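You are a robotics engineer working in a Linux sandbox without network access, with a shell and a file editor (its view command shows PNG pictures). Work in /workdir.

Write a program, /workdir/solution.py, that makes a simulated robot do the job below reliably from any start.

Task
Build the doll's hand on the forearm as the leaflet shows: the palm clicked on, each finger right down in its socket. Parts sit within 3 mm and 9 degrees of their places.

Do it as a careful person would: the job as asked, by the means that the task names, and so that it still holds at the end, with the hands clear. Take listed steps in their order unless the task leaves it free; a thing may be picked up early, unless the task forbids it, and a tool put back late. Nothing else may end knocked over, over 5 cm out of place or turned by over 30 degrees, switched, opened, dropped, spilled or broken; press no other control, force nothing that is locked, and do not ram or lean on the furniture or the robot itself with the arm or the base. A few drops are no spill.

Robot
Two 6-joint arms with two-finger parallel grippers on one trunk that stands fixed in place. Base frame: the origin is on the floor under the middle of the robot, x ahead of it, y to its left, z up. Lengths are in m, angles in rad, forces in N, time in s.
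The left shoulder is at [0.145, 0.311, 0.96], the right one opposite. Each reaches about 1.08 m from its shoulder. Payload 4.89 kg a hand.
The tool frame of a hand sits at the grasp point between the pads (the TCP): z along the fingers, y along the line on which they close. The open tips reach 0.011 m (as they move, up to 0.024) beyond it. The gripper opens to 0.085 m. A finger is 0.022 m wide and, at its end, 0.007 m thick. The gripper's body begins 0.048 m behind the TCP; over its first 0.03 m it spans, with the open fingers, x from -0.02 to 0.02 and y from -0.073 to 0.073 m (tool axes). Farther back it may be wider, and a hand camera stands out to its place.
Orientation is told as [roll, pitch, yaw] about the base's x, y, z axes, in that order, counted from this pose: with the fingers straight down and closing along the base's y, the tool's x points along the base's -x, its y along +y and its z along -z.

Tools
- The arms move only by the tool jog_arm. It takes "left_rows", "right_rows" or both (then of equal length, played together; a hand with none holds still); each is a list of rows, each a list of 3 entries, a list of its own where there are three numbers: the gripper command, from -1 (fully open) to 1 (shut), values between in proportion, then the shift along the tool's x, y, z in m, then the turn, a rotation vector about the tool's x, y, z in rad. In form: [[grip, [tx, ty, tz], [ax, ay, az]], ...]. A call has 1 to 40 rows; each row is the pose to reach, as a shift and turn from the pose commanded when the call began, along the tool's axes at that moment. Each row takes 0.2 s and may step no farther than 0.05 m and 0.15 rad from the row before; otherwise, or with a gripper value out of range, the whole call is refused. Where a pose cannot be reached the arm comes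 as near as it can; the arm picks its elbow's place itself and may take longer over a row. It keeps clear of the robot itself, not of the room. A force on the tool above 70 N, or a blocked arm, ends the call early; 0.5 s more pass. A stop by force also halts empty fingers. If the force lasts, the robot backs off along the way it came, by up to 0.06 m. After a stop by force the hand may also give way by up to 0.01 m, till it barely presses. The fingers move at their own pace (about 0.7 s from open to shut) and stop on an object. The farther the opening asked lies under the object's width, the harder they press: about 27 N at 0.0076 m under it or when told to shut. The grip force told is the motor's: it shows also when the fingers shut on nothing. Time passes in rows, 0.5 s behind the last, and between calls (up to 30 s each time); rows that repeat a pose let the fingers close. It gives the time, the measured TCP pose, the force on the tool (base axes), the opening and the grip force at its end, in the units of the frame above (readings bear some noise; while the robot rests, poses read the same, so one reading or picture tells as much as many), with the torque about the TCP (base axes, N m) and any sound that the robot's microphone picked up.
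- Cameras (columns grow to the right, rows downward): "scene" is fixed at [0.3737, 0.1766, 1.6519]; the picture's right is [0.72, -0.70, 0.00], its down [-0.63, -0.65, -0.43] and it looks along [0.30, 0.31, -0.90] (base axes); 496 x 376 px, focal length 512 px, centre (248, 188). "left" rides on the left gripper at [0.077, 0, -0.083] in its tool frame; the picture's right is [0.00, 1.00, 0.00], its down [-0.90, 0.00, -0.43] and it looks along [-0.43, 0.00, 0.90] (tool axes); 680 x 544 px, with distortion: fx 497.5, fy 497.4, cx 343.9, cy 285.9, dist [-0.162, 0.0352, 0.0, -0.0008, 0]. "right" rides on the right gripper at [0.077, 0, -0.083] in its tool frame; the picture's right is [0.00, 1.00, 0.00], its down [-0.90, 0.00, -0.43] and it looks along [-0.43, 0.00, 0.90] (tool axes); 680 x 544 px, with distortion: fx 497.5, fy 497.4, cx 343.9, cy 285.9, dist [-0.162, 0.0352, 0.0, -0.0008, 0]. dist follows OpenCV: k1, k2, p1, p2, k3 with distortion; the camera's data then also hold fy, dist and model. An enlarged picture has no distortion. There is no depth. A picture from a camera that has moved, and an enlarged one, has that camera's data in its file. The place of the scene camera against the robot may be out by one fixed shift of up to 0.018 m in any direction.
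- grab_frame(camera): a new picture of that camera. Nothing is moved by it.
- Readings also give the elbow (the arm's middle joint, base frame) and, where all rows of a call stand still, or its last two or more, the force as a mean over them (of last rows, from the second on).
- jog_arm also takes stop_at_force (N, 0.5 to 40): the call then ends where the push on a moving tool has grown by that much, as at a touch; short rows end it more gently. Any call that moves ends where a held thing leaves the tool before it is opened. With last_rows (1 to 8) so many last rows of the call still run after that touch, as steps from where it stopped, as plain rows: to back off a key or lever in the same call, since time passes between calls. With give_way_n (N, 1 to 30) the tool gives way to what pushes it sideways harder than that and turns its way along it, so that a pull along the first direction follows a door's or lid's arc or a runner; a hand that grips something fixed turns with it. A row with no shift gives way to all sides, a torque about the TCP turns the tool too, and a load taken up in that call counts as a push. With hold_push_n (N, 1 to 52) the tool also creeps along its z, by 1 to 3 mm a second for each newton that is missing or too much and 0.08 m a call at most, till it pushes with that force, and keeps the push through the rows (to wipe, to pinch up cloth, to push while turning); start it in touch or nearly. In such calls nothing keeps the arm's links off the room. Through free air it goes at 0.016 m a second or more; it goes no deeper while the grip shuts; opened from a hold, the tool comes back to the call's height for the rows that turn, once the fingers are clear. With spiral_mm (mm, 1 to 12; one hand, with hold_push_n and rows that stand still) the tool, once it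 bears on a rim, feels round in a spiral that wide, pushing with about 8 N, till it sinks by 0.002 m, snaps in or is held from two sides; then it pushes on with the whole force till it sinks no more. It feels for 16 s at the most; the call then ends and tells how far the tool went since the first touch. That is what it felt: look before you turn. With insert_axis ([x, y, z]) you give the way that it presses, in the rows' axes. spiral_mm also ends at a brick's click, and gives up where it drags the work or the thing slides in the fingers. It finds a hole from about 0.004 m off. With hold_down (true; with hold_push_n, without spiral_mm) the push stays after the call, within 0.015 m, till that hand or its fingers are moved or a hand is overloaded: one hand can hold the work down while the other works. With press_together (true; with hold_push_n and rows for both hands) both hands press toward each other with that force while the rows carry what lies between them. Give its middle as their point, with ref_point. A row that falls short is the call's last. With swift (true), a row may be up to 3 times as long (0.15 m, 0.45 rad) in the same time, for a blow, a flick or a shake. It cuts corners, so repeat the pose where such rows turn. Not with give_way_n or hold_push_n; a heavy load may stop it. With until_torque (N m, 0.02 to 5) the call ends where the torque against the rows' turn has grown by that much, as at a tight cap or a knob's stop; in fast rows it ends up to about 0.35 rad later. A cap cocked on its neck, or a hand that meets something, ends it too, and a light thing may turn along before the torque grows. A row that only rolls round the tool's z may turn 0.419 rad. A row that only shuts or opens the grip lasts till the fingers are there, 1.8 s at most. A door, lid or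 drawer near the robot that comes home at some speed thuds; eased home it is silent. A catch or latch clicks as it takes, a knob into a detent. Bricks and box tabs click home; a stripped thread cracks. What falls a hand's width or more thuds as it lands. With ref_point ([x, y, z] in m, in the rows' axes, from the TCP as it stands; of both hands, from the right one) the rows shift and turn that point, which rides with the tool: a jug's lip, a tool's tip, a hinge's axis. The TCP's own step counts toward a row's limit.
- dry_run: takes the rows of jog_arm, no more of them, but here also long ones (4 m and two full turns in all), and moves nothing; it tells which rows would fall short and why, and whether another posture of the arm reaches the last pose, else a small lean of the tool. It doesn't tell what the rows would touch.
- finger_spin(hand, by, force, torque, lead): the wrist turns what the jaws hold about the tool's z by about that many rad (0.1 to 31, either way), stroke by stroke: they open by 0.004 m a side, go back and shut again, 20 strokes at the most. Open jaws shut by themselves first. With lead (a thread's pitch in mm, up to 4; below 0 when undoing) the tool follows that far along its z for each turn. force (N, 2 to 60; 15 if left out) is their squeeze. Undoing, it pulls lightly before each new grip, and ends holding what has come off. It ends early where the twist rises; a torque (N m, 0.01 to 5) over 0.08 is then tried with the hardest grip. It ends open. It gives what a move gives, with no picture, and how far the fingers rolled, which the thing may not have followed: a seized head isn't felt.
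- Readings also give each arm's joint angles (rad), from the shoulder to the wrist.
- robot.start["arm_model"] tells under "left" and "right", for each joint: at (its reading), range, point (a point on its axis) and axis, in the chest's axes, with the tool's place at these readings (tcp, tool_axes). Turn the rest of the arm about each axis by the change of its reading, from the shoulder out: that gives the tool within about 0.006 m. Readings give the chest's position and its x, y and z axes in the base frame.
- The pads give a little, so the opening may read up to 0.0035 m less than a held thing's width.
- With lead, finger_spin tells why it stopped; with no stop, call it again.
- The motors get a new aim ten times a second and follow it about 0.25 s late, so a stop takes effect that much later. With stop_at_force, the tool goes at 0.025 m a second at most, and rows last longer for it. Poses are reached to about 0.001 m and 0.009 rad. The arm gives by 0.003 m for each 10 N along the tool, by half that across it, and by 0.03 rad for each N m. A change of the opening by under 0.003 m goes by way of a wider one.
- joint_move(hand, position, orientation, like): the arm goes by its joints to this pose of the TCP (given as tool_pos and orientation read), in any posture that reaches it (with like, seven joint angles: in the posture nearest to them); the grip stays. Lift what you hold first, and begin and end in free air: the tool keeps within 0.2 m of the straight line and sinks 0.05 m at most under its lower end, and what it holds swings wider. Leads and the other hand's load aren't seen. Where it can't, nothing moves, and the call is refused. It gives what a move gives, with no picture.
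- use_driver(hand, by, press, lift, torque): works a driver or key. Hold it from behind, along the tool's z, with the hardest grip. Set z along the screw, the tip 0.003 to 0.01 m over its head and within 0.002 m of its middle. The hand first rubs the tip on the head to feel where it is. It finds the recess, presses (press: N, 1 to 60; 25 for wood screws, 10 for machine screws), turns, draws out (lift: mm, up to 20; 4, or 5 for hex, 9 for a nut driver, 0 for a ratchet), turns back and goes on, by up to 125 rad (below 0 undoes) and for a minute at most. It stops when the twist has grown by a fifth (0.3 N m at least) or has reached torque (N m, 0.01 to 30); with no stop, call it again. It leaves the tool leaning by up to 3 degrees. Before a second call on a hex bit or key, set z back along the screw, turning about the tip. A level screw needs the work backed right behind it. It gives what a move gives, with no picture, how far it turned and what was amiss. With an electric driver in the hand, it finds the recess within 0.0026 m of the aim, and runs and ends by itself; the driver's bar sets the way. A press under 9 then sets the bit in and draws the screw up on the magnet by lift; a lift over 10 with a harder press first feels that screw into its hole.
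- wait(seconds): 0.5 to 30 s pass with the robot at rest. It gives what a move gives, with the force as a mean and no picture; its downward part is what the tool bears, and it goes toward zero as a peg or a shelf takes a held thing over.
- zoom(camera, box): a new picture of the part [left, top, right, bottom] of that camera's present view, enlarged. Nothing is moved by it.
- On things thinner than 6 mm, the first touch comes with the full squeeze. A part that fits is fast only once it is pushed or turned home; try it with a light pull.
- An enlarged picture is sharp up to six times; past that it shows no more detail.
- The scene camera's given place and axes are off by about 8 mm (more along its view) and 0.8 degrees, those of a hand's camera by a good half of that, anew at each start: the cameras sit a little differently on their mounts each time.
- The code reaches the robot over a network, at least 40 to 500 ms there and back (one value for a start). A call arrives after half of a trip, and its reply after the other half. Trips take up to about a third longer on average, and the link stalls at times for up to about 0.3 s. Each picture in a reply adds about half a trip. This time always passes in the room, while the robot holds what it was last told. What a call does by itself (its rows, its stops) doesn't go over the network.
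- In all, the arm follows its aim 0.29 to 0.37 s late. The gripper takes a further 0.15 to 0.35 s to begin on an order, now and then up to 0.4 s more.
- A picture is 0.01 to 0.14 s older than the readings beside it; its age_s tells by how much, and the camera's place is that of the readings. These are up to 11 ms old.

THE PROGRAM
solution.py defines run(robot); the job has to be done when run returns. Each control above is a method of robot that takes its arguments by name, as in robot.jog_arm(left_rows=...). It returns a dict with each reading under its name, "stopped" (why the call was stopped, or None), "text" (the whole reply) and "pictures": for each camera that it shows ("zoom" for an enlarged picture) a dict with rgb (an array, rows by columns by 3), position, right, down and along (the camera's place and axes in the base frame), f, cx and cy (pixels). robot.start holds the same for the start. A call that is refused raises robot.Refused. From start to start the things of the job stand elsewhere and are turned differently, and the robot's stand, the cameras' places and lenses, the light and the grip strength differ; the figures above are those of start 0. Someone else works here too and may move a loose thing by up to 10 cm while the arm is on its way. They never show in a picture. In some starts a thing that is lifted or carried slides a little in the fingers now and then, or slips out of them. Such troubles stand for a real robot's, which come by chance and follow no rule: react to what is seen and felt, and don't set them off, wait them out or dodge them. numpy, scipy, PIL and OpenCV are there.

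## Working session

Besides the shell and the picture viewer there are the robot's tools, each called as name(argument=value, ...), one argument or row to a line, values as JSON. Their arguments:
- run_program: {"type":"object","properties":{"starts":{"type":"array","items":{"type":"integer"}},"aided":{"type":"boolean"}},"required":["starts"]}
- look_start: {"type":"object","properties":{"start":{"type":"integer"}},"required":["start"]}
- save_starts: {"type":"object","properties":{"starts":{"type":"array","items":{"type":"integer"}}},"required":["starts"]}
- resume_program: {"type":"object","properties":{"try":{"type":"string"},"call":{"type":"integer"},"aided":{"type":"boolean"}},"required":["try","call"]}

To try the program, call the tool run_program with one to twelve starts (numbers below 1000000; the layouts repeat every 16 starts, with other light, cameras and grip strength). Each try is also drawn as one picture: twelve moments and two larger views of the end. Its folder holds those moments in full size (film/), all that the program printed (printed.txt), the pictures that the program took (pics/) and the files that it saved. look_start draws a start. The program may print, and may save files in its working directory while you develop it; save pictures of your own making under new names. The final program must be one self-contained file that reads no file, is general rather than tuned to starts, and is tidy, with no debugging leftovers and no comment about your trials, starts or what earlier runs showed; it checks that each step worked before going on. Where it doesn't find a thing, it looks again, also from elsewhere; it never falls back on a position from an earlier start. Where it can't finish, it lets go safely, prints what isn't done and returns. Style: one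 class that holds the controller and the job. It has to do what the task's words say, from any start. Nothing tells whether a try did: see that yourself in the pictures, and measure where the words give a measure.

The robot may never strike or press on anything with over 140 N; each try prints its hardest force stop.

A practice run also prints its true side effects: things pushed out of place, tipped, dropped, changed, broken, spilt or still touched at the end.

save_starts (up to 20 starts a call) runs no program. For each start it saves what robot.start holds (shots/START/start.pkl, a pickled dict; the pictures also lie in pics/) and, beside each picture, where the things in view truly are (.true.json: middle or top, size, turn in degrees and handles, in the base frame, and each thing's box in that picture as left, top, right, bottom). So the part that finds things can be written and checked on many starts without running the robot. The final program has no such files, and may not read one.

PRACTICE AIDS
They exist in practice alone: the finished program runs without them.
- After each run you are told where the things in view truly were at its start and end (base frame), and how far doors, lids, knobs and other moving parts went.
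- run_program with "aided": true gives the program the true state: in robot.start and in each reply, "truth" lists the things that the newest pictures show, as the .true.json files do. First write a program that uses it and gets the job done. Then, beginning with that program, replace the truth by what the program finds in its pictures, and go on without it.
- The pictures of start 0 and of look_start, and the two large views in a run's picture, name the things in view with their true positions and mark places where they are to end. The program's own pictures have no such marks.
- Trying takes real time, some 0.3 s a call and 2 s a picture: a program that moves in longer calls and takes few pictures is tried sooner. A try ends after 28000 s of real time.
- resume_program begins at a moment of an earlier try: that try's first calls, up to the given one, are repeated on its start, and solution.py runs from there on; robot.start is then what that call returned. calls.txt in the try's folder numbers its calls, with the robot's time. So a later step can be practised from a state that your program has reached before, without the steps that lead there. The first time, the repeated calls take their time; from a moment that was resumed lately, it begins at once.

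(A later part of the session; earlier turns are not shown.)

```bash
cd /workdir/dev; sed -n 1,420p core.py
```

```text
"""Builds the doll's hand on its forearm with the left arm, guided by the camera on that hand.

Every thing is described by a few convex pieces. Their outlines are fitted to the pictures to find where a thing
is, and their surfaces keep the gripper clear of it. Poses are 4 x 4 matrices; shapes are given in mm.
"""
from copy import copy
from itertools import product, takewhile
from types import SimpleNamespace

import cv2
import numpy as np
from numpy.linalg import inv, norm
from scipy.optimize import least_squares
from scipy.spatial import ConvexHull
from scipy.spatial.transform import Rotation

MM = 0.001
DEG = np.pi / 180
DOWN = np.diag([-1.0, 1.0, -1.0, 1.0])
FULL_OPENING = 85
USUAL_BENCH = 0.75
GOOD_FIT = 0.45

# Ways to plan a grasp, the most careful first: how far the tips may graze, and the length of the straight run-in.
MANNERS = [{'leeway': leeway * MM, 'run_in': run_in * MM} for leeway, run_in in ((2, 40), (7, 40), (7, 100))]

# Hue and its spread in degrees, then the strengths at which a colour begins to count and counts in full.
HUES = {'teal': (200, 45, 0.25, 0.55), 'green': (127, 25, 0.35, 0.7), 'purple': (-58, 19, 0.3, 0.65),
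        'pink': (-23, 16, 0.3, 0.6), 'red': (12, 20, 0.45, 0.85), 'yellow': (79, 14, 0.6, 1.0),
        'gold': (73, 18, 0.5, 0.85)}

# In the leaflet's order: length and radius, then x, z and slant of the socket's mouth on the palm.
FINGERS = {'pink': (42, 3.85, -18.45, 42.05, -21), 'red': (40, 4.7, 27.5, 25.15, 42),
           'green': (50, 4, -6.25, 45.45, -10), 'yellow': (55, 4, 6.15, 47.9, 0.5),
           'purple': (48, 4, 18.55, 45.15, 12)}
PEG = 13
WRIST_TOP = 91.7
BASE = 44.4, 34.5


def shift(x, y, z):
    pose = np.eye(4)
    pose[:3, 3] = x, y, z
    return pose


def turn(x, y, z):
    pose = np.eye(4)
    pose[:3, :3] = cv2.Rodrigues(np.array([x, y, z], float))[0]
    return pose


def spins(count, span=360):
    return [turn(0, 0, angle * DEG) for angle in np.arange(count) * span / count]


def either_way(about_x, about_y):
    return [turn(side * about_x * DEG, side * about_y * DEG, 0) for side in (1, -1)]


def rotvec(pose):
    return Rotation.from_matrix(pose[:3, :3]).as_rotvec()


def apply(pose, points):
    return np.asarray(points) @ pose[:3, :3].T + pose[:3, 3]


def ramp(value, low, high):
    return np.clip((value - low) / (high - low), 0, 1)


def first(pair):
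    return pair[0]


def wrap(angle):
    return (angle + np.pi) % (2 * np.pi) - np.pi


def bearing(direction):
    return np.arctan2(direction[1], direction[0])


def on_level(slack):
    """The slack of a thing that can only slide and turn on the bench."""
    return slack, slack, 0.02, 0.01, 0.01, slack


def lathe(*profile):
    """Points of a round body about z, from (radius, height) pairs."""
    return loft(*[(0, radius, radius, z) for radius, z in profile], roundness=1)


def loft(*sections, roundness):
    """Points of a body with oval sections: (middle in x, half size in x, half size in y, height)."""
    around = np.linspace(0, 2 * np.pi, 32, endpoint=False)
    ring = np.c_[np.cos(around), np.sin(around)]
    ring = np.sign(ring) * np.abs(ring) ** roundness
    return MM * np.array([(middle + x * a, y * b, z) for middle, x, y, z in sections for a, b in ring])


def block(x, y, bottom, top):
    """Corners of a box about z, from its half sizes and heights."""
    return MM * np.array(list(product((-x, x), (-y, y), (bottom, top))))


def piece(colour, points, pose=np.eye(4), kind='solid'):
    """A convex piece of a thing. Its kind is solid, face (flat, seen from +z only) or hole."""
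    return SimpleNamespace(colour=colour, points=apply(pose, points), kind=kind, axis=pose[:3, 2])


def skin(shape):
    """The origin of a shape and points spread over its surface."""
    points = [np.zeros((1, 3))]
    for solid in (p.points for p in shape if p.kind == 'solid'):
        for corners in solid[ConvexHull(solid).simplices]:
            steps = int(norm(corners - np.roll(corners, 1, 0), axis=1).max() / (4 * MM)) + 1
            shares = [(i, j, steps - i - j) for i in range(steps + 1) for j in range(steps + 1 - i)]
            points.append(np.array(shares) / steps @ corners)
    points = np.vstack(points)
    return points[np.unique(np.round(points / (3 * MM)), axis=0, return_index=True)[1]]


def tip_reach(opening):
    return 24 - 13 * (opening / FULL_OPENING) ** 2.7


def gripper_boxes(width, opening):
    """Lower and upper corners of pad, bracket, knuckle, links, body, camera and its counterpart, on the +y side."""
    near, far, tip = width / 2, opening / 2, tip_reach(width)
    return MM * np.array([((-11, near, tip - 38), (11, far + 6.5, tip)),
                          ((-7.5, near + 6, -30), (7.5, far + 13.5, tip - 6)),
                          ((-15, near, -38), (15, far + 33, tip - 40)), ((-20, -1, -100), (20, 64 + far / 5, -36)),
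                          ((-38, -1, -260), (38, 25, -95)), ((-25, -1, -260), (25, 39, -95)),
                          ((30, -1, -125), (99, 15, -80)), ((-54, -1, -122), (-30, 15, -81))])


def both_sides(boxes):
    """The corners of each of the gripper's boxes and of its mirror image."""
    return [box[list(product((0, 1), repeat=3)), (0, 1, 2)] * (1, side, 1) for box in boxes for side in (1, -1)]


def grips(height, width, depths, facings=(np.eye(4),), cost=0, leans=range(-90, 91, 15), off_centre=True):
    """Ways to hold a part at a height on its axis: the tool's pose in the part's frame, with a cost."""
    holds = [(0, depth) for depth in depths] + off_centre * [*product((-6, 6), depths), (-8.5, 2.3), (8.5, 2.3)]
    gaps = [gap for gap in (5, 2.5) if width + 2 * gap <= FULL_OPENING]
    ways = []
    for facing, lean, (aside, depth), gap in product(facings, leans, holds, gaps):
        pose = shift(0, 0, height * MM) @ facing @ turn(0, lean * DEG, 0) @ DOWN
        pose = pose @ shift(aside * MM, 0, (depth - tip_reach(width)) * MM)
        boxes = gripper_boxes(width, width + 2 * gap)
        total = cost + abs(lean) / 20 + abs(aside) / 8 + 2 * (depths[0] / depth) ** 0.5 + 5 / gap
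        ways.append(SimpleNamespace(pose=pose, width=width, opening=width + 2 * gap, boxes=boxes,
                                    corners=np.vstack(both_sides(boxes)), cost=total, **MANNERS[0]))
    return ways


def tilted(*tilts):
    """Rests at the given tilts in all directions, each with leeway in degrees."""
    return [(spin @ turn(0, tilt * DEG, 0), leeway) for tilt, count, leeway in tilts for spin in spins(count)]


def thing(name, shape, spot, middle, rests, **more):
    """spot: colour and radii of its patch in a picture. rests: ways it may lie, with the tilt (degrees) each allows."""
    return SimpleNamespace(name=name, shape=shape, skin=skin(shape), colour=spot[0], radii=spot[1:], rests=rests,
                           middle=MM * np.array(middle), coarseness=np.clip(spot[2] / 12, 0.8, 2),
                           pose=None, last_seen=None, pressed=False, done=False, false_leads=[], lain=[], **more)


def hoop(name, colour, outer, inner, height, spot, **more):
    shape = [piece(colour, lathe((outer, 0.1 * height), (outer, 0.9 * height)))]
    shape += [piece(colour, lathe((inner, share * height)), kind='hole') for share in (0.03, 0.97)]
    rests = tilted((0, 1, 0.1), (30, 8, 15), (75, 8, 15))
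    return thing(name, shape, spot, (0, 0, height / 2), rests, kind='hoop', push=4,
                 turns=spins(24), lies=[[np.eye(4)], either_way(0, 30)],
                 grips=grips(height / 2, 2 * outer, (height / 2 - 1.5, 1.2, 0.3)), **more)


def socket(colour):
    _, _, x, z, slant = FINGERS[colour]
    return shift(x * MM, 0, z * MM) @ turn(0, slant * DEG, 0)


def finger(colour):
    length, r = FINGERS[colour][:2]
    tip = lathe((r, length - 11.1), (0.98 * r, length - 5), (0.71 * r, length - 1.5), (0.27 * r, length))
    shape = [piece(colour, tip), piece('plain', lathe((1.04 * r, PEG), (1.08 * r, length - 11.1)))]
    rests = tilted((0, 1, 2), (25, 8, 15), (55, 14, 15), (90, 20, 15), (125, 14, 15), (155, 8, 15))
    ways = grips(length - 8, 2 * r, (7, 3, 1.5))
    from_the_side = [lean for lean in range(-165, 166, 15) if abs(lean) > 30]
    for height in (length / 2 + 4, PEG + 5, PEG):
        ways += grips(height, 2 * r, (7, 3, 1.5), cost=3, leans=from_the_side)
    by_the_ends = [turn(0, 0, 90 * DEG) @ end for end in either_way(90, 0)]
    ways += grips(length / 2, length, (3, 1.7), by_the_ends, cost=6, leans=[0])
    return thing(colour + ' finger', shape, (colour, 0, 1.35 * r, r + 5), (0, 0, length - 6), rests, kind='finger',
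                 push=9, turns=spins(24), lies=[either_way(0, tilt) for tilt in (90, 120, 60, 145)], grips=ways,
                 entry=PEG * MM, seat=shift(0, 0, WRIST_TOP * MM) @ socket(colour) @ shift(0, 0, -PEG * MM))


def palm_shape(pose):
    shape = [piece('plain', loft((0, 8, 8.3, 0), (1.4, 15.6, 8.8, 8), (2.4, 21.4, 8.5, 16), (0.85, 22.8, 8, 27),
                                 (0.1, 23, 7, 37.2), roundness=0.7), pose)]
    for colour in FINGERS:
        shape += [piece('plain', lathe((5.2, -8), (5.2, -0.4), (4.6, 0.2)), pose @ socket(colour)),
                  piece('brass', lathe((3.25, 0)), pose @ socket(colour), 'face')]
    return shape


def palm():
    tipped = either_way(65, 0) + either_way(100, 0) + either_way(0, 65) + either_way(0, 118) + [DOWN]
    rests = [(spin, 2) for spin in spins(12)] + [(spin @ tip, 15) for tip in tipped for spin in spins(12)]
    ways = grips(31, 16, (8, 5), spins(2))
    for x, z, slant, width, cost in ((0, 41, 0, 47, 4), (4.5, 22, 0, 54, 5), (3, 24, 90, 48, 6), (-2, 24, 45, 52, 7)):
        across = [shift(x * MM, 0, 0) @ turn(0, slant * DEG, 0) @ turn(0, 0, angle * DEG) for angle in (90, -90)]
        ways += grips(z, width, (6, 4), across, cost)
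    return thing('palm', palm_shape(np.eye(4)), ('plain', 0, 25, 33), (3, 0, 27), rests, kind='palm', push=18,
                 turns=spins(1), lies=[[np.eye(4)], either_way(90, 0), either_way(120, 0), either_way(55, 0)],
                 grips=ways, entry=15 * MM, seat=shift(0, 0, WRIST_TOP * MM))


class Setback(Exception):
    """A step went wrong in a way that is worth another try."""


class GiveUp(Exception):
    """The job cannot be finished."""


class HandBuilder:
    def __init__(self, robot):
        self.robot = robot
        self.read(robot.start)
        self.aim, self.grip, self.sounds = self.tool, -1.0, ''
        self.shoulder = np.add(robot.start['chest position'], robot.start['arm_model']['left']['point'][0])
        self.lens = robot.start['pictures']['left']
        self.camera_on_tool = inv(self.tool) @ self.frame_of(self.lens)
        self.mount, self.tint, self.bench = np.eye(4), (0, 0), USUAL_BENCH
        self.held, self.overview, self.failed_grasps, self.knocks = None, None, [], 0

        flat = [(spin, 0.2) for spin in spins(6, 180)]
        self.stand = thing('stand', [piece('teal', lathe((16.2, 25), (17, 65), (16, 73.6))),
                                     piece('plain', block(*BASE, 0, 25)),
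                                     piece('grey', lathe((11.35, 73.6), (11.35, 88.8), (9.7, 92))),
                                     piece('gold', block(4.7, 1.7, 92, 106.2))], ('teal', 0, 20, 30), (0, 0, 52), flat,
                           grips=grips(45, 33, (8,), spins(12), leans=(-75, -60, 60, 75), off_centre=False), slid=0)
        self.board = thing('board', [piece('board', block(42, 80, 0, 8))], ('board', 0, 70, 90), (0, 0, 8), flat)
        self.tang = thing('tang', [piece('gold', block(4.7, 1.7, 0, 12))], ('gold', 0, 7.5, 10), (0, 0, 6), flat)
        across = [shift(0, y * MM, 0) @ side for y in range(-60, 61, 15) for side in spins(4)[1::2]]
        self.rack = thing('rack', [piece('board', block(40, 65, 0, 20))], ('board', 0, 60, 80), (0, 0, 20), flat,
                          grips=grips(15, 80, (3,), across, leans=range(-45, 46, 15), off_centre=False), slid=0)
        self.cuff = hoop('cuff', 'plain', 19, 12.35, 10, ('plain', 12, 19, 23), entry=33 * MM,
                         seat=shift(0, 0, 73.6 * MM))
        self.palm = palm()
        self.ring = hoop('ring', 'gold', 6.8, 4.96, 8, ('gold', 0, 7.5, 10), entry=42 * MM,
                         seat=shift(0, 0, WRIST_TOP * MM) @ socket('yellow'))
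        self.fingers = [finger(colour) for colour in FINGERS]
        self.parts = [self.cuff, self.palm, *self.fingers, self.ring]

    # The arm

    def read(self, reply):
        self.tool = shift(*reply['left_tool_pos'])
        self.tool[:3, :3] = Rotation.from_euler('xyz', reply['left_orientation']).as_matrix() @ DOWN[:3, :3]
        self.opening = reply['left_opening'] / MM

    def jog(self, path, **options):
        """Plays a list of tool poses. Tells whether the call was stopped."""
        steps = [inv(self.aim) @ pose for pose in path]
        rows = [[self.grip, step[:3, 3].tolist(), rotvec(step).tolist()] for step in steps]
        reply = self.robot.jog_arm(left_rows=rows, **options)
        self.read(reply)
        self.sounds += str(reply.get('heard', ''))
        error = inv(path[-1]) @ self.tool
        calm = len(path) > 1 and path[-1] is path[-2]
        if reply['stopped'] or 'hold_push_n' in options or norm(error[:3, 3]) > (1.5 if calm else 10) * MM:
            self.aim = self.tool
        else:
            self.aim = path[-1] @ shift(*0.25 * calm * error[:3, 3]) @ turn(*0.25 * calm * rotvec(error))
        if self.held and self.opening < self.held.grip.width - 4:
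            part, self.held, self.grip = self.held.part, None, -1.0
            part.pose, part.last_seen, part.lain = None, self.tool[:3, 3], []
            raise Setback(f'the {part.name} slipped out')
        return bool(reply['stopped'])

    def posture(self, tool):
        """The arm's heading and the wrist's pitch, side and roll angles; then the place of the wrist's first joint."""
        x, y, z = apply(tool, [0, 0, -0.242]) - self.shoulder
        radius = max(np.hypot(x, y), 0.14)
        heading = np.arctan2(y, x) + np.arcsin(0.133 / radius)
        axes = turn(0, 0, -heading) @ tool @ DOWN
        pitch, roll = np.arctan2(axes[0, 2], axes[2, 2]), np.arctan2(axes[1, 0], axes[1, 1])
        joint = np.sqrt(radius ** 2 - 0.133 ** 2) - 0.1 * np.cos(pitch), z + 0.1 * np.sin(pitch)
        return np.array([heading, pitch, np.arcsin(np.clip(-axes[1, 2], -1, 1)), roll]), joint

    def wrist_is_clear(self, heading, pitch, out, up):
        """Whether the wrist's housings stay off the bench, the doll's hand and the leaflet behind it."""
        height = self.shoulder[2] + up - self.bench
        if self.stand.pose is None or height < 0.08:
            return height >= 0.08
        x, y, _ = apply(turn(0, 0, -heading), self.stand.pose[:3, 3] - self.shoulder)
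        gap = np.hypot(max(out - x, x - out - 0.1 * np.cos(pitch), 0), max(y - 0.02, -y - 0.133, 0))
        behind = np.hypot(out + 0.1 * np.cos(pitch), 0.133) - np.hypot(x, y)
        return (height > 0.24 or gap > 0.11) and behind < 0.14 + 0.7 * (height - 0.1 * np.sin(pitch))

    def effort(self, tool):
        """How awkward a tool pose is; infinite out of reach, or where the wrist or the camera would hit something."""
        if tool[2, 2] > 0.15:
            return np.inf
        (heading, pitch, side, roll), (out, up) = self.posture(tool)
        stretch = np.hypot(out, up)
        if not (0.26 < stretch < 0.8 and -1.6 < pitch < 0.8 and -1.1 < side < 0.8 and abs(roll) < 2.8
                and self.wrist_is_clear(heading, pitch, out, up)):
            return np.inf
        slope = np.arctan2(up, out) - np.arccos(stretch / 0.82)
        forearm = np.array([np.cos(slope), 0, np.sin(slope)])
        camera = apply(turn(0, 0, -heading), apply(tool, [0.09, 0, -0.1]) - self.shoulder) - [out, 0, up]
        if slope + pitch < -3 or norm(camera - min(camera @ forearm, 0) * forearm) < 0.11:
            return np.inf
        return 1.5 * (pitch ** 2 + side ** 2) + 3 * max(pitch, 0) ** 2 + 0.25 * roll ** 2 + 3 * ramp(stretch, 0.77, 0.8)

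    def between(self, start, end, shares):
        """Tool poses on the straight line between two, with the wrist's joints turning evenly."""
        before, after = self.posture(start)[0], self.posture(end)[0]
        for share in shares:
            heading, pitch, side, roll = before + share * (after - before)
            place = shift(*start[:3, 3] + share * (end - start)[:3, 3])
            yield place @ turn(0, 0, heading) @ turn(0, pitch, 0) @ turn(side, 0, 0) @ turn(0, 0, roll) @ DOWN

    def move(self, target, step=0.045, rest=0, **options):
        """Goes to a tool pose in a straight line. Tells whether a touch ended the move."""
        angle = np.abs(self.posture(target)[0] - self.posture(self.aim)[0])
        turning = angle[0] + angle[3] + norm(angle[1:3])
        rows = int(1.3 * max(norm((target - self.aim)[:3, 3]) / step, turning / 0.135)) + 1
        if rows + rest > 40:
            halves = list(self.between(self.aim, target, (0.5, 1)))
            return any(self.move(pose, step, rest, **options) for pose in halves)
        shares = np.arange(1, rows + 1) / rows
        shares = 0.55 * shares + 0.45 * np.sin(shares * np.pi / 2) ** 2
        stopped = self.jog([*self.between(self.aim, target, shares)] + [target] * rest, **options)
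        if not (stopped and options) and norm((self.tool - target)[:3, 3]) > 10 * MM:
            self.knocks += stopped
            raise Setback('the arm was held up')
        return stopped

    def aloft(self, tool):
        """The tool pose, raised till the wrist, the gripper and its load pass over all the things."""
        points = np.vstack(both_sides(gripper_boxes(0, self.opening)))
        if self.held:
            points = np.vstack([points, apply(self.held.pose, self.held.part.skin)])
        top = max([self.bench + 0.11] + [cloud[:, 2].max() for cloud in self.clouds(self.held and self.held.part)])
        lowest = min(apply(tool, points)[:, 2].min(), self.shoulder[2] + self.posture(tool)[1][1] - 0.045)
        return shift(0, 0, max(0, top + 0.025 - lowest)) @ tool

    def overhead(self, tool, level):
        """The tool pose raised to a level, and drawn toward the robot as far as the arm's reach asks."""
        tool = shift(0, 0, max(0, level - tool[2, 3])) @ tool
        (heading, *_), (out, up) = self.posture(tool)
        return shift(*apply(turn(0, 0, heading), [min(0, np.sqrt(0.79 ** 2 - up ** 2) - out), 0, 0])) @ tool

    def fly(self, target):
        """Goes to a tool pose by way of a height that is clear of everything."""
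        level = max(self.aloft(shift(0, 0, -pose[2, 3]) @ pose)[2, 3]
                    for pose in self.between(self.aim, target, np.linspace(0, 1, 5)))
        for pose in (self.aim, target):
            if pose[2, 3] < level - 3 * MM:
                self.move(self.overhead(pose, level))
        if target[2, 3] < level - 3 * MM:
            self.creep(target)
        else:
            self.move(target, rest=2)

    def creep(self, target):
        """Goes to a tool pose among the things, where nothing should be touched before the end."""
        start = self.aim
        if self.move(target, 0.01, rest=2, stop_at_force=6) and norm((self.tool - target)[:3, 3]) > 2.5 * MM:
            self.move(start, 0.02)
            raise Setback('something is in the way')

    def set_opening(self, opening, rows=3):
        self.grip = float(np.clip(1 - 2 * opening / FULL_OPENING, -1, 1))
        self.jog([self.aim] * rows)

    def park_right_arm(self):
        axes = Rotation.from_euler('xyz', self.robot.start['right_orientation']).as_matrix() @ DOWN[:3, :3]
        way = axes.T @ [-0.05, -0.22, 0.05]
        self.robot.jog_arm(right_rows=[[-1, (way * row / 7).tolist(), [0, 0, 0]] for row in range(1, 8)])

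    # Pictures

    def view(self, point, distance, lean=0.45, yaw=0):
        """A tool pose whose camera faces a point, leaning and turned from the arm's heading as far as it reaches."""
        heading = self.posture(shift(*point) @ DOWN)[0][0]
        outward = (point - self.shoulder)[:2]
        easy = np.r_[self.shoulder[:2] + 0.65 * outward / norm(outward), self.bench]
        for nearer, share in product(np.linspace(0, 1, 11), repeat=2):
            facing = turn(0, 0, heading + yaw * (1 - share ** 2)) @ turn(0, -lean - share * (1 - lean), 0) @ DOWN
            camera = shift(*point + nearer * (easy - point)) @ facing @ turn(0, 0, np.pi / 2) @ shift(0, 0, -distance)
            tool = self.aloft(camera @ inv(self.camera_on_tool))
            if self.effort(tool) < np.inf:
                return tool
        raise Setback('the place to look at is out of reach')

    @staticmethod
    def frame_of(shot):
        frame = shift(*shot['position'])
        frame[:3, :3] = Rotation.from_matrix(np.array([shot['right'], shot['down'], shot['along']]).T).as_matrix()
        return frame

    def develop(self, shot):
        """Splits a picture into brightness and two colour ratios, which shadows leave alone."""
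        logs = np.log(cv2.GaussianBlur(shot['rgb'].astype(np.float32), (0, 0), 0.7) + 4)
        return SimpleNamespace(frame=self.frame_of(shot), f=shot['f'], centre=np.array([shot['cx'], shot['cy']]) - 0.5,
                               u=logs[..., 0] - logs[..., 1], v=logs[..., 1] - logs[..., 2], light=logs.mean(2),
                               hidden=np.zeros(logs.shape[:2], bool), clutter=np.zeros(logs.shape[:2], bool), maps={})

    def snap(self, point, zoom):
        """An enlarged picture around a point, with the gripper's fingers marked as hiding what is behind them."""
        seen = apply(inv(self.tool @ self.camera_on_tool @ self.mount), point)
        ray = np.clip(seen[:2] / max(seen[2], 0.01), -0.8, 0.8)
```

```bash
cd /workdir/dev; sed -n 420,760p core.py
```

```text
        ray = np.clip(seen[:2] / max(seen[2], 0.01), -0.8, 0.8)
        ray = ray * np.polyval([*self.lens['dist'][1::-1], 1], ray @ ray)
        size = np.array(self.lens['rgb'].shape[1::-1])
        half = size / 2 / zoom
        middle = np.clip(self.lens['f'] * ray + [self.lens['cx'], self.lens['cy']], half, size - half)
        box = np.r_[middle - half, middle + half].round().astype(int).tolist()
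        picture = self.develop(self.robot.zoom(camera='left', box=box)['pictures']['zoom'])
        return self.hide(picture, apply(self.tool, both_sides(gripper_boxes(self.opening, self.opening)[:3])))

    def camera(self, picture):
        return picture.frame @ self.mount

    def pixels(self, picture, points):
        seen = apply(inv(self.camera(picture)), points)
        return picture.centre + picture.f * seen[..., :2] / np.maximum(seen[..., 2:], 0.01)

    def shows(self, picture, points):
        """Which of the points lie in the open part of a picture."""
        pixels = self.pixels(picture, points).reshape(-1, 2)
        inside = np.clip(pixels, 4, np.array(picture.light.shape[::-1]) - 5)
        return (pixels == inside).all(1) & ~picture.hidden[tuple(inside.astype(int).T[::-1])]

    def cover(self, picture, bodies):
        """The pixels that convex bodies take up."""
        covered = np.zeros(picture.light.shape, np.uint8)
        for body in bodies:
            cv2.fillConvexPoly(covered, cv2.convexHull(self.pixels(picture, body).round().astype(np.int32)), 1)
        return covered > 0

    def hide(self, picture, bodies):
        """A copy of the picture in which convex bodies are left out of all fits."""
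        picture = copy(picture)
        picture.hidden = picture.hidden | self.cover(picture, bodies)
        return picture

    def balance(self, picture):
        """Takes the camera's colour cast from the bench, the commonest warm and bright colour in the picture."""
        warm = (picture.u > 0.05) & (picture.v > 0.08) & (picture.light > np.percentile(picture.light, 60))
        counts = np.histogram2d(picture.u[warm], picture.v[warm], 100, [[0, 1], [0, 1]])[0]
        peak = np.unravel_index(cv2.GaussianBlur(counts, (0, 0), 2).argmax(), counts.shape)
        self.tint = (peak[0] + 0.5) / 100 - 0.14, (peak[1] + 0.5) / 100 - 0.22

    def colour_map(self, picture, colour):
        """How much each pixel has a colour. Any colour without a hue stands for what is not wood."""
        if colour not in picture.maps:
            u, v = picture.u - self.tint[0], picture.v - self.tint[1]
            if colour in HUES:
                hue, spread, faint, full = HUES[colour]
                off = np.abs(wrap(np.arctan2(v, u) - hue * DEG)) / DEG
                found = ramp(off, 1.25 * spread, 0.75 * spread) * ramp(np.hypot(u, v), faint, full)
            elif colour == 'board':
                found = ramp(u + v, 0.3, 0.58) * ramp(v, 0.75, 0.6)
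            elif colour == 'brass':
                found = ramp(u + v, -0.1, 0.35)
            else:
                found = ramp(u + v, 0.34, 0.1) * ramp(np.hypot(u, v), 0.5, 0.35)
            picture.maps[colour] = found.astype(np.float32)
        return picture.maps[colour]

    def on_plane(self, picture, pixel, height):
        eye = self.camera(picture)
        ray = eye[:3, :3] @ np.r_[(pixel - picture.centre) / picture.f, 1]
        return eye[:3, 3] + ray * (height - eye[2, 3]) / min(ray[2], -0.1)

    def spots(self, picture, item, height, count=6):
        """Places at the given height where a patch like that of the thing stands out, best first."""
        rows, columns = picture.light.shape
        corners = np.array([self.on_plane(picture, np.array(c), height)[:2] for c in product((0, columns), (0, rows))])
        eye = self.camera(picture)
        low, high = (np.clip(c, eye[:2, 3] - 0.9, eye[:2, 3] + 0.9) for c in (corners.min(0), corners.max(0)))
        inner, outer, clear = item.radii
        cell = max(outer * MM / 8, (eye[2, 3] - height) / picture.f)
        lens = np.array([[picture.f, 0, picture.centre[0]], [0, picture.f, picture.centre[1]], [0, 0, 1]])
        warp = lens @ (inv(eye) @ shift(*low, height))[:3, [0, 1, 3]] * [cell, cell, 1]
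        flat = cv2.warpPerspective(self.colour_map(picture, item.colour) * ~picture.hidden, warp,
                                   tuple(((high - low) / cell).astype(int) + 1),
                                   flags=cv2.INTER_LINEAR | cv2.WARP_INVERSE_MAP)
        size = int(1.3 * clear * MM / cell) + 1
        radius = np.hypot(*np.mgrid[-size:size + 1, -size:size + 1]) * cell / MM
        flat = cv2.morphologyEx(flat, cv2.MORPH_TOPHAT, (radius <= outer).astype(np.uint8))
        patch = (radius >= inner) & (radius <= outer)
        around = (radius < 0.75 * inner) | (radius >= clear) & (radius <= 1.3 * clear)
        score = cv2.filter2D(flat, -1, patch / patch.sum() - around / around.sum(), borderType=cv2.BORDER_CONSTANT)
        found = []
        while len(found) < count and score.max() > 0.12:
            row, column = np.unravel_index(score.argmax(), score.shape)
            found.append(np.r_[low + cell * np.array([column, row]), height])
            cv2.circle(score, (int(column), int(row)), int(0.7 * size), 0, -1)
        return found

    # Fitting shapes to pictures

    def outline(self, picture, shape, pose):
        """Visible points along the outlines of a shape: for each piece the points, pixels and outward directions."""
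        view = inv(self.camera(picture)) @ pose
        hulls = []
        for part in shape:
            seen = apply(view, part.points)
            middle = seen.mean(0)
            turned_away = part.kind == 'face' and view[:3, :3] @ part.axis @ middle > -0.25 * norm(middle)
            if seen[:, 2].min() < 0.02 or turned_away:
                continue
            pixels = picture.centre + picture.f * seen[:, :2] / seen[:, 2:]
            order = cv2.convexHull(pixels.astype(np.float32), returnPoints=False).ravel()
            order = np.r_[order, order[0]]
            sides = np.diff(pixels[order], axis=0)
            lengths = norm(sides, axis=1) + 1e-9
            hulls.append(SimpleNamespace(part=part, depth=middle[2], points=part.points[order], pixels=pixels[order],
                                         lengths=lengths, normals=sides[:, ::-1] * [1, -1] / lengths[:, None]))
        for hull in hulls:
            run = np.r_[0, np.cumsum(hull.lengths)]
            count = int(np.clip(run[-1] * hull.depth / picture.f / (0.8 * MM), 16, 64))
            at = (np.arange(count) + 0.5) * run[-1] / count
            side = np.searchsorted(run, at) - 1
            share = ((at - run[side]) / hull.lengths[side])[:, None]
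            points = hull.points[side] * (1 - share) + hull.points[side + 1] * share
            pixels = self.pixels(picture, apply(pose, points))
            keep, hole = self.shows(picture, apply(pose, points)), hull.part.kind == 'hole'
            for other in hulls:
                if other is not hull and other.part.kind == hull.part.kind != 'face':
                    inside = (pixels @ other.normals.T - (other.pixels[:-1] * other.normals).sum(1)).max(1) < 1
                    blends_in = other.part.colour == hull.part.colour and (hull.part.colour in HUES or not hole)
                    if other.depth < hull.depth or blends_in:
                        keep &= inside == hole
            if keep.any():
                yield hull.part.colour, points[keep], pixels[keep], hull.normals[side[keep]] * (-1 if hole else 1)

    def edges(self, picture, shape, pose, reach):
        """Matches the outline with edges within reach. Rows: point, normal of the edge's plane of sight, strength."""
        blur = max(1.5, 0.25 * reach * picture.f / max((inv(self.camera(picture)) @ pose)[2, 3], 0.05))
        taps = np.arange(-21, 22) / 3
        tried = taps[9:-9]
        gap = taps[:, None] - tried
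        inner, outer = (np.maximum(sign * gap, 0) * np.exp(-gap ** 2 / 2) for sign in (-1, 1))
        inner, outer = inner / inner.sum(0), outer / outer.sum(0)
        rows = [np.zeros((0, 7))]
        for colour, points, pixels, normals in self.outline(picture, shape, pose):
            lines = (pixels[:, None] + normals[:, None] * (taps * blur)[:, None]).astype(np.float32)
            hue, light = (cv2.remap(image, lines, None, cv2.INTER_LINEAR, borderMode=cv2.BORDER_REPLICATE)
                          for image in (self.colour_map(picture, colour), picture.light))
            step = hue @ (inner - outer)
            strength = np.maximum(step, 0)
            if colour not in HUES:
                strength += 0.4 * (hue @ inner) * (step > -0.2) * ramp(np.abs(light @ (inner - outer)), 0, 0.4)
            best = (strength * (1 - 0.02 * tried ** 2)).argmax(1)
            found = pixels + normals * (tried[best] * blur)[:, None]
            planes = np.c_[normals, -(normals * (found - picture.centre)).sum(1) / picture.f]
            strength = ramp(strength[np.arange(len(best)), best], 0.12, 0.5) * (best > 0) * (best < len(tried) - 1)
            rows.append(np.c_[points, planes / norm(planes, axis=1)[:, None], strength])
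        return np.vstack(rows)

    def fit(self, pictures, shape, guess, slack, axes, reaches=(4, 2.5, 1.5, 0.8, 0.8), start=None):
        """Moves a shape onto its edges in the pictures. Gives the share of its outline that was found, and its pose.

        slack says how far the guess may be out, in mm and degrees, along and about the given axes.
        """
        stiffness = 1 / (np.array(slack) * [MM, MM, MM, DEG, DEG, DEG]) ** 2
        pose = guess if start is None else start
        moved = inv(axes) @ pose @ inv(guess) @ axes
        move = np.r_[moved[:3, 3], rotvec(moved)]
        for reach in reaches:
            rows = [(self.edges(p, shape, pose, reach * MM), inv(axes) @ self.camera(p), p.f) for p in pictures]
            points = apply(inv(axes) @ guess, np.vstack([r[:, :3] for r, _, _ in rows]))
            planes = np.vstack([r[:, 3:6] @ eye[:3, :3].T for r, eye, _ in rows])
            eyes = np.vstack([np.tile(eye[:3, 3], (len(r), 1)) for r, eye, _ in rows])
            noise = np.concatenate([np.full(len(r), max(0.25 * reach * MM, 0.7 * norm(eye[:3, 3]) / f))
                                    for r, eye, f in rows])
            strength = np.concatenate([r[:, 6] for r, _, _ in rows])
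            if len(strength) < 10:
                return 0.0, guess
            for _ in range(3):
                turned = apply(turn(*move[3:]), points)
                errors = (planes * (turned + move[:3] - eyes)).sum(1)
                slopes = np.c_[planes, np.cross(turned, planes)]
                weights = 0.3 * strength / (noise ** 2 + errors ** 2)
                move = move - np.linalg.solve(slopes.T * weights @ slopes + np.diag(stiffness),
                                              slopes.T @ (weights * errors) + stiffness * move)
            pose = axes @ shift(*move[:3]) @ turn(*move[3:]) @ inv(axes) @ guess
        return float((strength * np.exp(-0.5 * (errors / (1.5 * noise)) ** 2)).sum() / max(len(strength), 30)), pose

    def refit(self, item, pictures, slack):
        """Fits a thing where it is believed to be."""
        return self.fit(pictures, item.shape, item.pose, slack, shift(*apply(item.pose, item.middle)),
                        np.geomspace(4, item.coarseness, 5))

    def anchors(self, item, pictures, height):
        """Where the middle of a thing may be. Two pictures give the height as well."""
        if len(pictures) == 1:
            return self.spots(pictures[0], item, height)
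        found = []
        eyes = [self.camera(picture)[:3, 3] for picture in pictures]
        for pair in product(*(self.spots(picture, item, height) for picture in pictures)):
            rays = np.subtract(pair, eyes)
            ends = eyes + rays * np.linalg.lstsq(rays.T * [1, -1], eyes[1] - eyes[0], rcond=None)[0][:, None]
            if norm(ends[0] - ends[1]) < 0.5 * item.radii[1] * MM + 2 * MM and -0.06 < ends[0, 2] - height < 0.2:
                found.append(ends.mean(0))
        return found

    def stands_out(self, item, picture, pose):
        """From 0 to 1, how plainly a thing at a pose is in view, filled with its colour and surrounded by another."""
        own = [p for p in item.shape if p.colour == item.colour]
        filled = self.cover(picture, [apply(pose, p.points) for p in own if p.kind == 'solid'])
        if item is self.cuff or item is self.ring:
            filled &= ~np.logical_and(*(self.cover(picture, [apply(pose, p.points)]) for p in own if p.kind == 'hole'))
        elif pose[:3, 2] @ (self.camera(picture) - pose)[:3, 3] < 0:
            others = [p for p in item.shape if p.kind == 'solid' and p.colour != item.colour]
            filled &= ~self.cover(picture, [apply(pose, p.points) for p in others])
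        band = int(0.25 * np.sqrt(filled.sum())) + 3
        around = cv2.blur(filled * np.uint8(255), (band, band)) > 0
        colour, free = self.colour_map(picture, item.colour), ~picture.hidden
        inside, outside = (colour[where & free].sum() / (1 + (where & free).sum())
                           for where in (filled, around & ~filled))
        return ramp(inside - outside, 0.1, 0.45) * ramp(self.shows(picture, apply(pose, item.skin)).mean(), 0.3, 0.7)

    def match(self, item, pictures, anchor, rests):
        """Tries every way in which a thing may lie at a place. Gives the best score and its pose."""
        reaches = np.geomspace(max(4, item.radii[1] / 2), item.coarseness, 7)
        slab = item.colour == 'board'
        height_slack = 0.3 if slab else (8 if item is self.stand else 3) * len(pictures) ** 2
        trials = []
        for rest, tilt in rests:
            middle = anchor
            if len(pictures) == 1 and not slab:
                height = self.bench + 5 * MM + (item.middle - item.skin) @ rest[2, :3]
                middle = self.on_plane(pictures[0], self.pixels(pictures[0], anchor), height.max())
            guess = shift(*middle - apply(rest, item.middle)) @ rest
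            problem = pictures, item.shape, guess, (30, 30, height_slack, tilt, tilt, 30), shift(*middle)
            trials.append((0, guess, problem, 0.04 * (tilt < 5)))
        for stage, count in ((reaches[:3], 5 + len(rests) // 4), (reaches[2:5], 5)):
            trials = [(*self.fit(*problem, stage, start), problem, bonus) for _, start, problem, bonus in trials]
            trials = sorted(trials, key=lambda trial: -trial[0] - 3 * trial[3])[:count]
        best = 0, None
        for _, start, problem, bonus in trials:
            quality, pose = self.fit(*problem, reaches[4:], start)
            if not bonus and quality > 0.7 * max(best[0], GOOD_FIT):
                tips = [problem[4] @ spin @ turn(0.3, 0, 0) @ inv(problem[4] @ spin) @ pose for spin in spins(4)]
                fits = [self.fit(*problem, reaches[3:], tip) for tip in tips]
                quality, pose = max([(quality, pose), *fits], key=first)
            if quality + bonus > best[0]:
                score = (quality + bonus) * max(self.stands_out(item, picture, pose) for picture in pictures)
                best = max(best, (score, pose), key=first)
        return best

    def worth_a_look(self, item, place):
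        """Whether a place is near the stand, not in the air, and has not been searched for the thing in vain.

        Of the two wooden slabs, the rack is the one that fingers were seen standing in.
        """
        if item.colour == 'board':
            return (self.rack.last_seen is not None and norm(place - self.rack.last_seen) < 0.1) == (item is self.rack)
        away, height = norm((place - self.stand.pose[:3, 3])[:2]), place[2] - self.bench
        return (away < 0.4 and -0.01 < height and (height < 0.07 or away < 0.08)
                and all(norm((place - lead)[:2]) > 0.025 for lead in item.false_leads))

    def detect(self, item, pictures, near=None, least=GOOD_FIT):
        """The best pose of a thing on any likely patch, or None. A rival of like colour must not fit better."""
        rests = item.rests + ([(self.seat(item), 10)] if near is not None else [])
        rivals = {'ring': (self.tang, 0), 'tang': (self.ring, 0), 'yellow finger': (self.tang, 0.25)}
        rival, lead = rivals.get(item.name, (None, 0))
        best = least, None
        views = pictures[:1] if item.colour == 'board' else pictures
        for anchor in self.anchors(item, views, max(self.bench + item.middle[2], 0 if near is None else near[2])):
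            if item is self.stand or self.worth_a_look(item, anchor) and (near is None or norm(anchor - near) < 0.06):
                score, pose = self.match(item, pictures, anchor, rests)
                if (score > best[0] and not all(self.in_clutter(picture, item, pose) for picture in pictures)
                        and not (rival and self.match(rival, pictures, anchor, rival.rests)[0] > score + lead)):
                    best = score, pose
        return best[1]

    def settled(self, part, pose):
        """A round part's pose with its y level; squared up, and laid on the bench or a slab, if it nearly is so."""
        heading, tilt = bearing(pose[:3, 2]), np.arccos(np.clip(pose[2, 2], -1, 1))
        if part.kind == 'hoop' and tilt > np.pi / 2:
            heading, tilt = heading + np.pi, np.pi - tilt
        square = np.round(tilt / (np.pi / 2)) * np.pi / 2
        if abs(tilt - square) < (12 if part.kind == 'hoop' else 6) * DEG:
            rest = turn(0, 0, heading) @ turn(0, square, 0)
        else:
            rest = turn(0, 0, heading) @ turn(0, tilt, 0)
        pose = shift(*apply(pose, part.middle) - apply(rest, part.middle)) @ rest
        gap = min(self.bench + MM * np.array([0, 8, 20, 25]) - apply(pose, part.skin)[:, 2].min(), key=abs)
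        return shift(0, 0, gap) @ pose if abs(gap) < 3 * MM and (part.kind == 'hoop' or tilt > 0.3) else pose

    # What is where

    def seat(self, part):
        return self.stand.pose @ part.seat

    def loose(self):
        """The things on the bench whose places are known, without the stand and what is built on it."""
        return [item for item in (self.board, self.tang, self.rack, *self.parts)
                if item.pose is not None and not item.done]

    def clouds(self, without=None):
        """Surface points of every thing whose place is known."""
        return [apply(self.seat(item) if item.done else item.pose, item.skin)
                for item in (self.stand, self.board, self.tang, self.rack, *self.parts)
                if item is not without and (item.done or item.pose is not None)]

    def behind_parts(self, pictures, *shown, stand=None):
        """The pictures with the held part and the built ones left out, except those to be shown."""
        stand = self.stand.pose if stand is None else stand
        bodies = [apply(stand @ part.seat, part.skin) for part in self.parts if part.done and part not in shown]
        if self.held:
            bodies.append(apply(self.tool @ self.held.pose, self.held.part.skin))
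        return [self.hide(picture, bodies) for picture in pictures]

    def on_bench(self, picture):
        """The picture for finding loose parts: the stand is left out, and large things not of wood are clutter."""
        base, *bodies = [p.points for p in self.stand.shape[1:]] + [block(19, 0.5, 5, 19) + [0, -35 * MM, 0]]
        if self.cuff.done:
            bodies.append(apply(self.cuff.seat, self.cuff.skin))
        picture = self.hide(picture, [apply(self.stand.pose, body) for body in bodies])
        base, plain = self.cover(picture, [apply(self.stand.pose, base)]), self.colour_map(picture, 'plain')
        if (base & (plain > 0.5)).any():
            paler = ramp(picture.light - np.percentile(picture.light[base & (plain > 0.5)], 40), 0.2, 0.45)
            plain = np.where(base, plain * paler, plain).astype(np.float32)
        size = 0.04 * picture.f / norm(self.on_plane(picture, picture.centre, self.bench) - picture.frame[:3, 3])
        foreign = cv2.blur(np.maximum(plain, self.colour_map(picture, 'teal')) * ~base, (int(size),) * 2) > 0.5
        core = cv2.distanceTransform(foreign.astype(np.uint8), cv2.DIST_L2, 3) > size
        picture.clutter = cv2.distanceTransform((~core).astype(np.uint8), cv2.DIST_L2, 3) < 1.1 * size
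        picture.maps = {**picture.maps, 'plain': plain * ~picture.clutter}
        return picture

    def on_hand(self, part):
        """Whether a part is a finger up on the hand, where it may be seen against the stand."""
        return part.kind == 'finger' and apply(part.pose, part.middle)[2] > self.bench + 0.1

    def in_clutter(self, picture, item, pose):
        body = apply(pose, item.skin)
        pixel = self.pixels(picture, np.r_[body[:, :2].mean(0), body[:, 2].min()]).astype(int)[::-1]
        return picture.clutter[tuple(np.clip(pixel, 0, np.array(picture.clutter.shape) - 1))]

    def clear_sight(self, tool, point, without=None):
        """From 0 to 1, how well the camera sees past the known things to a point."""
        ray = (tool @ self.camera_on_tool)[:3, 3] - point
        offsets = np.vstack([point + [0, 1, 0.1]] + self.clouds(without)) - point
        offsets = offsets[offsets[:, 2] > 5 * MM]
        along = offsets @ ray / norm(ray)
        return min((norm(offsets - np.outer(along, ray / norm(ray)), axis=1) / (0.012 + 0.1 * np.abs(along))).min(), 1)
```

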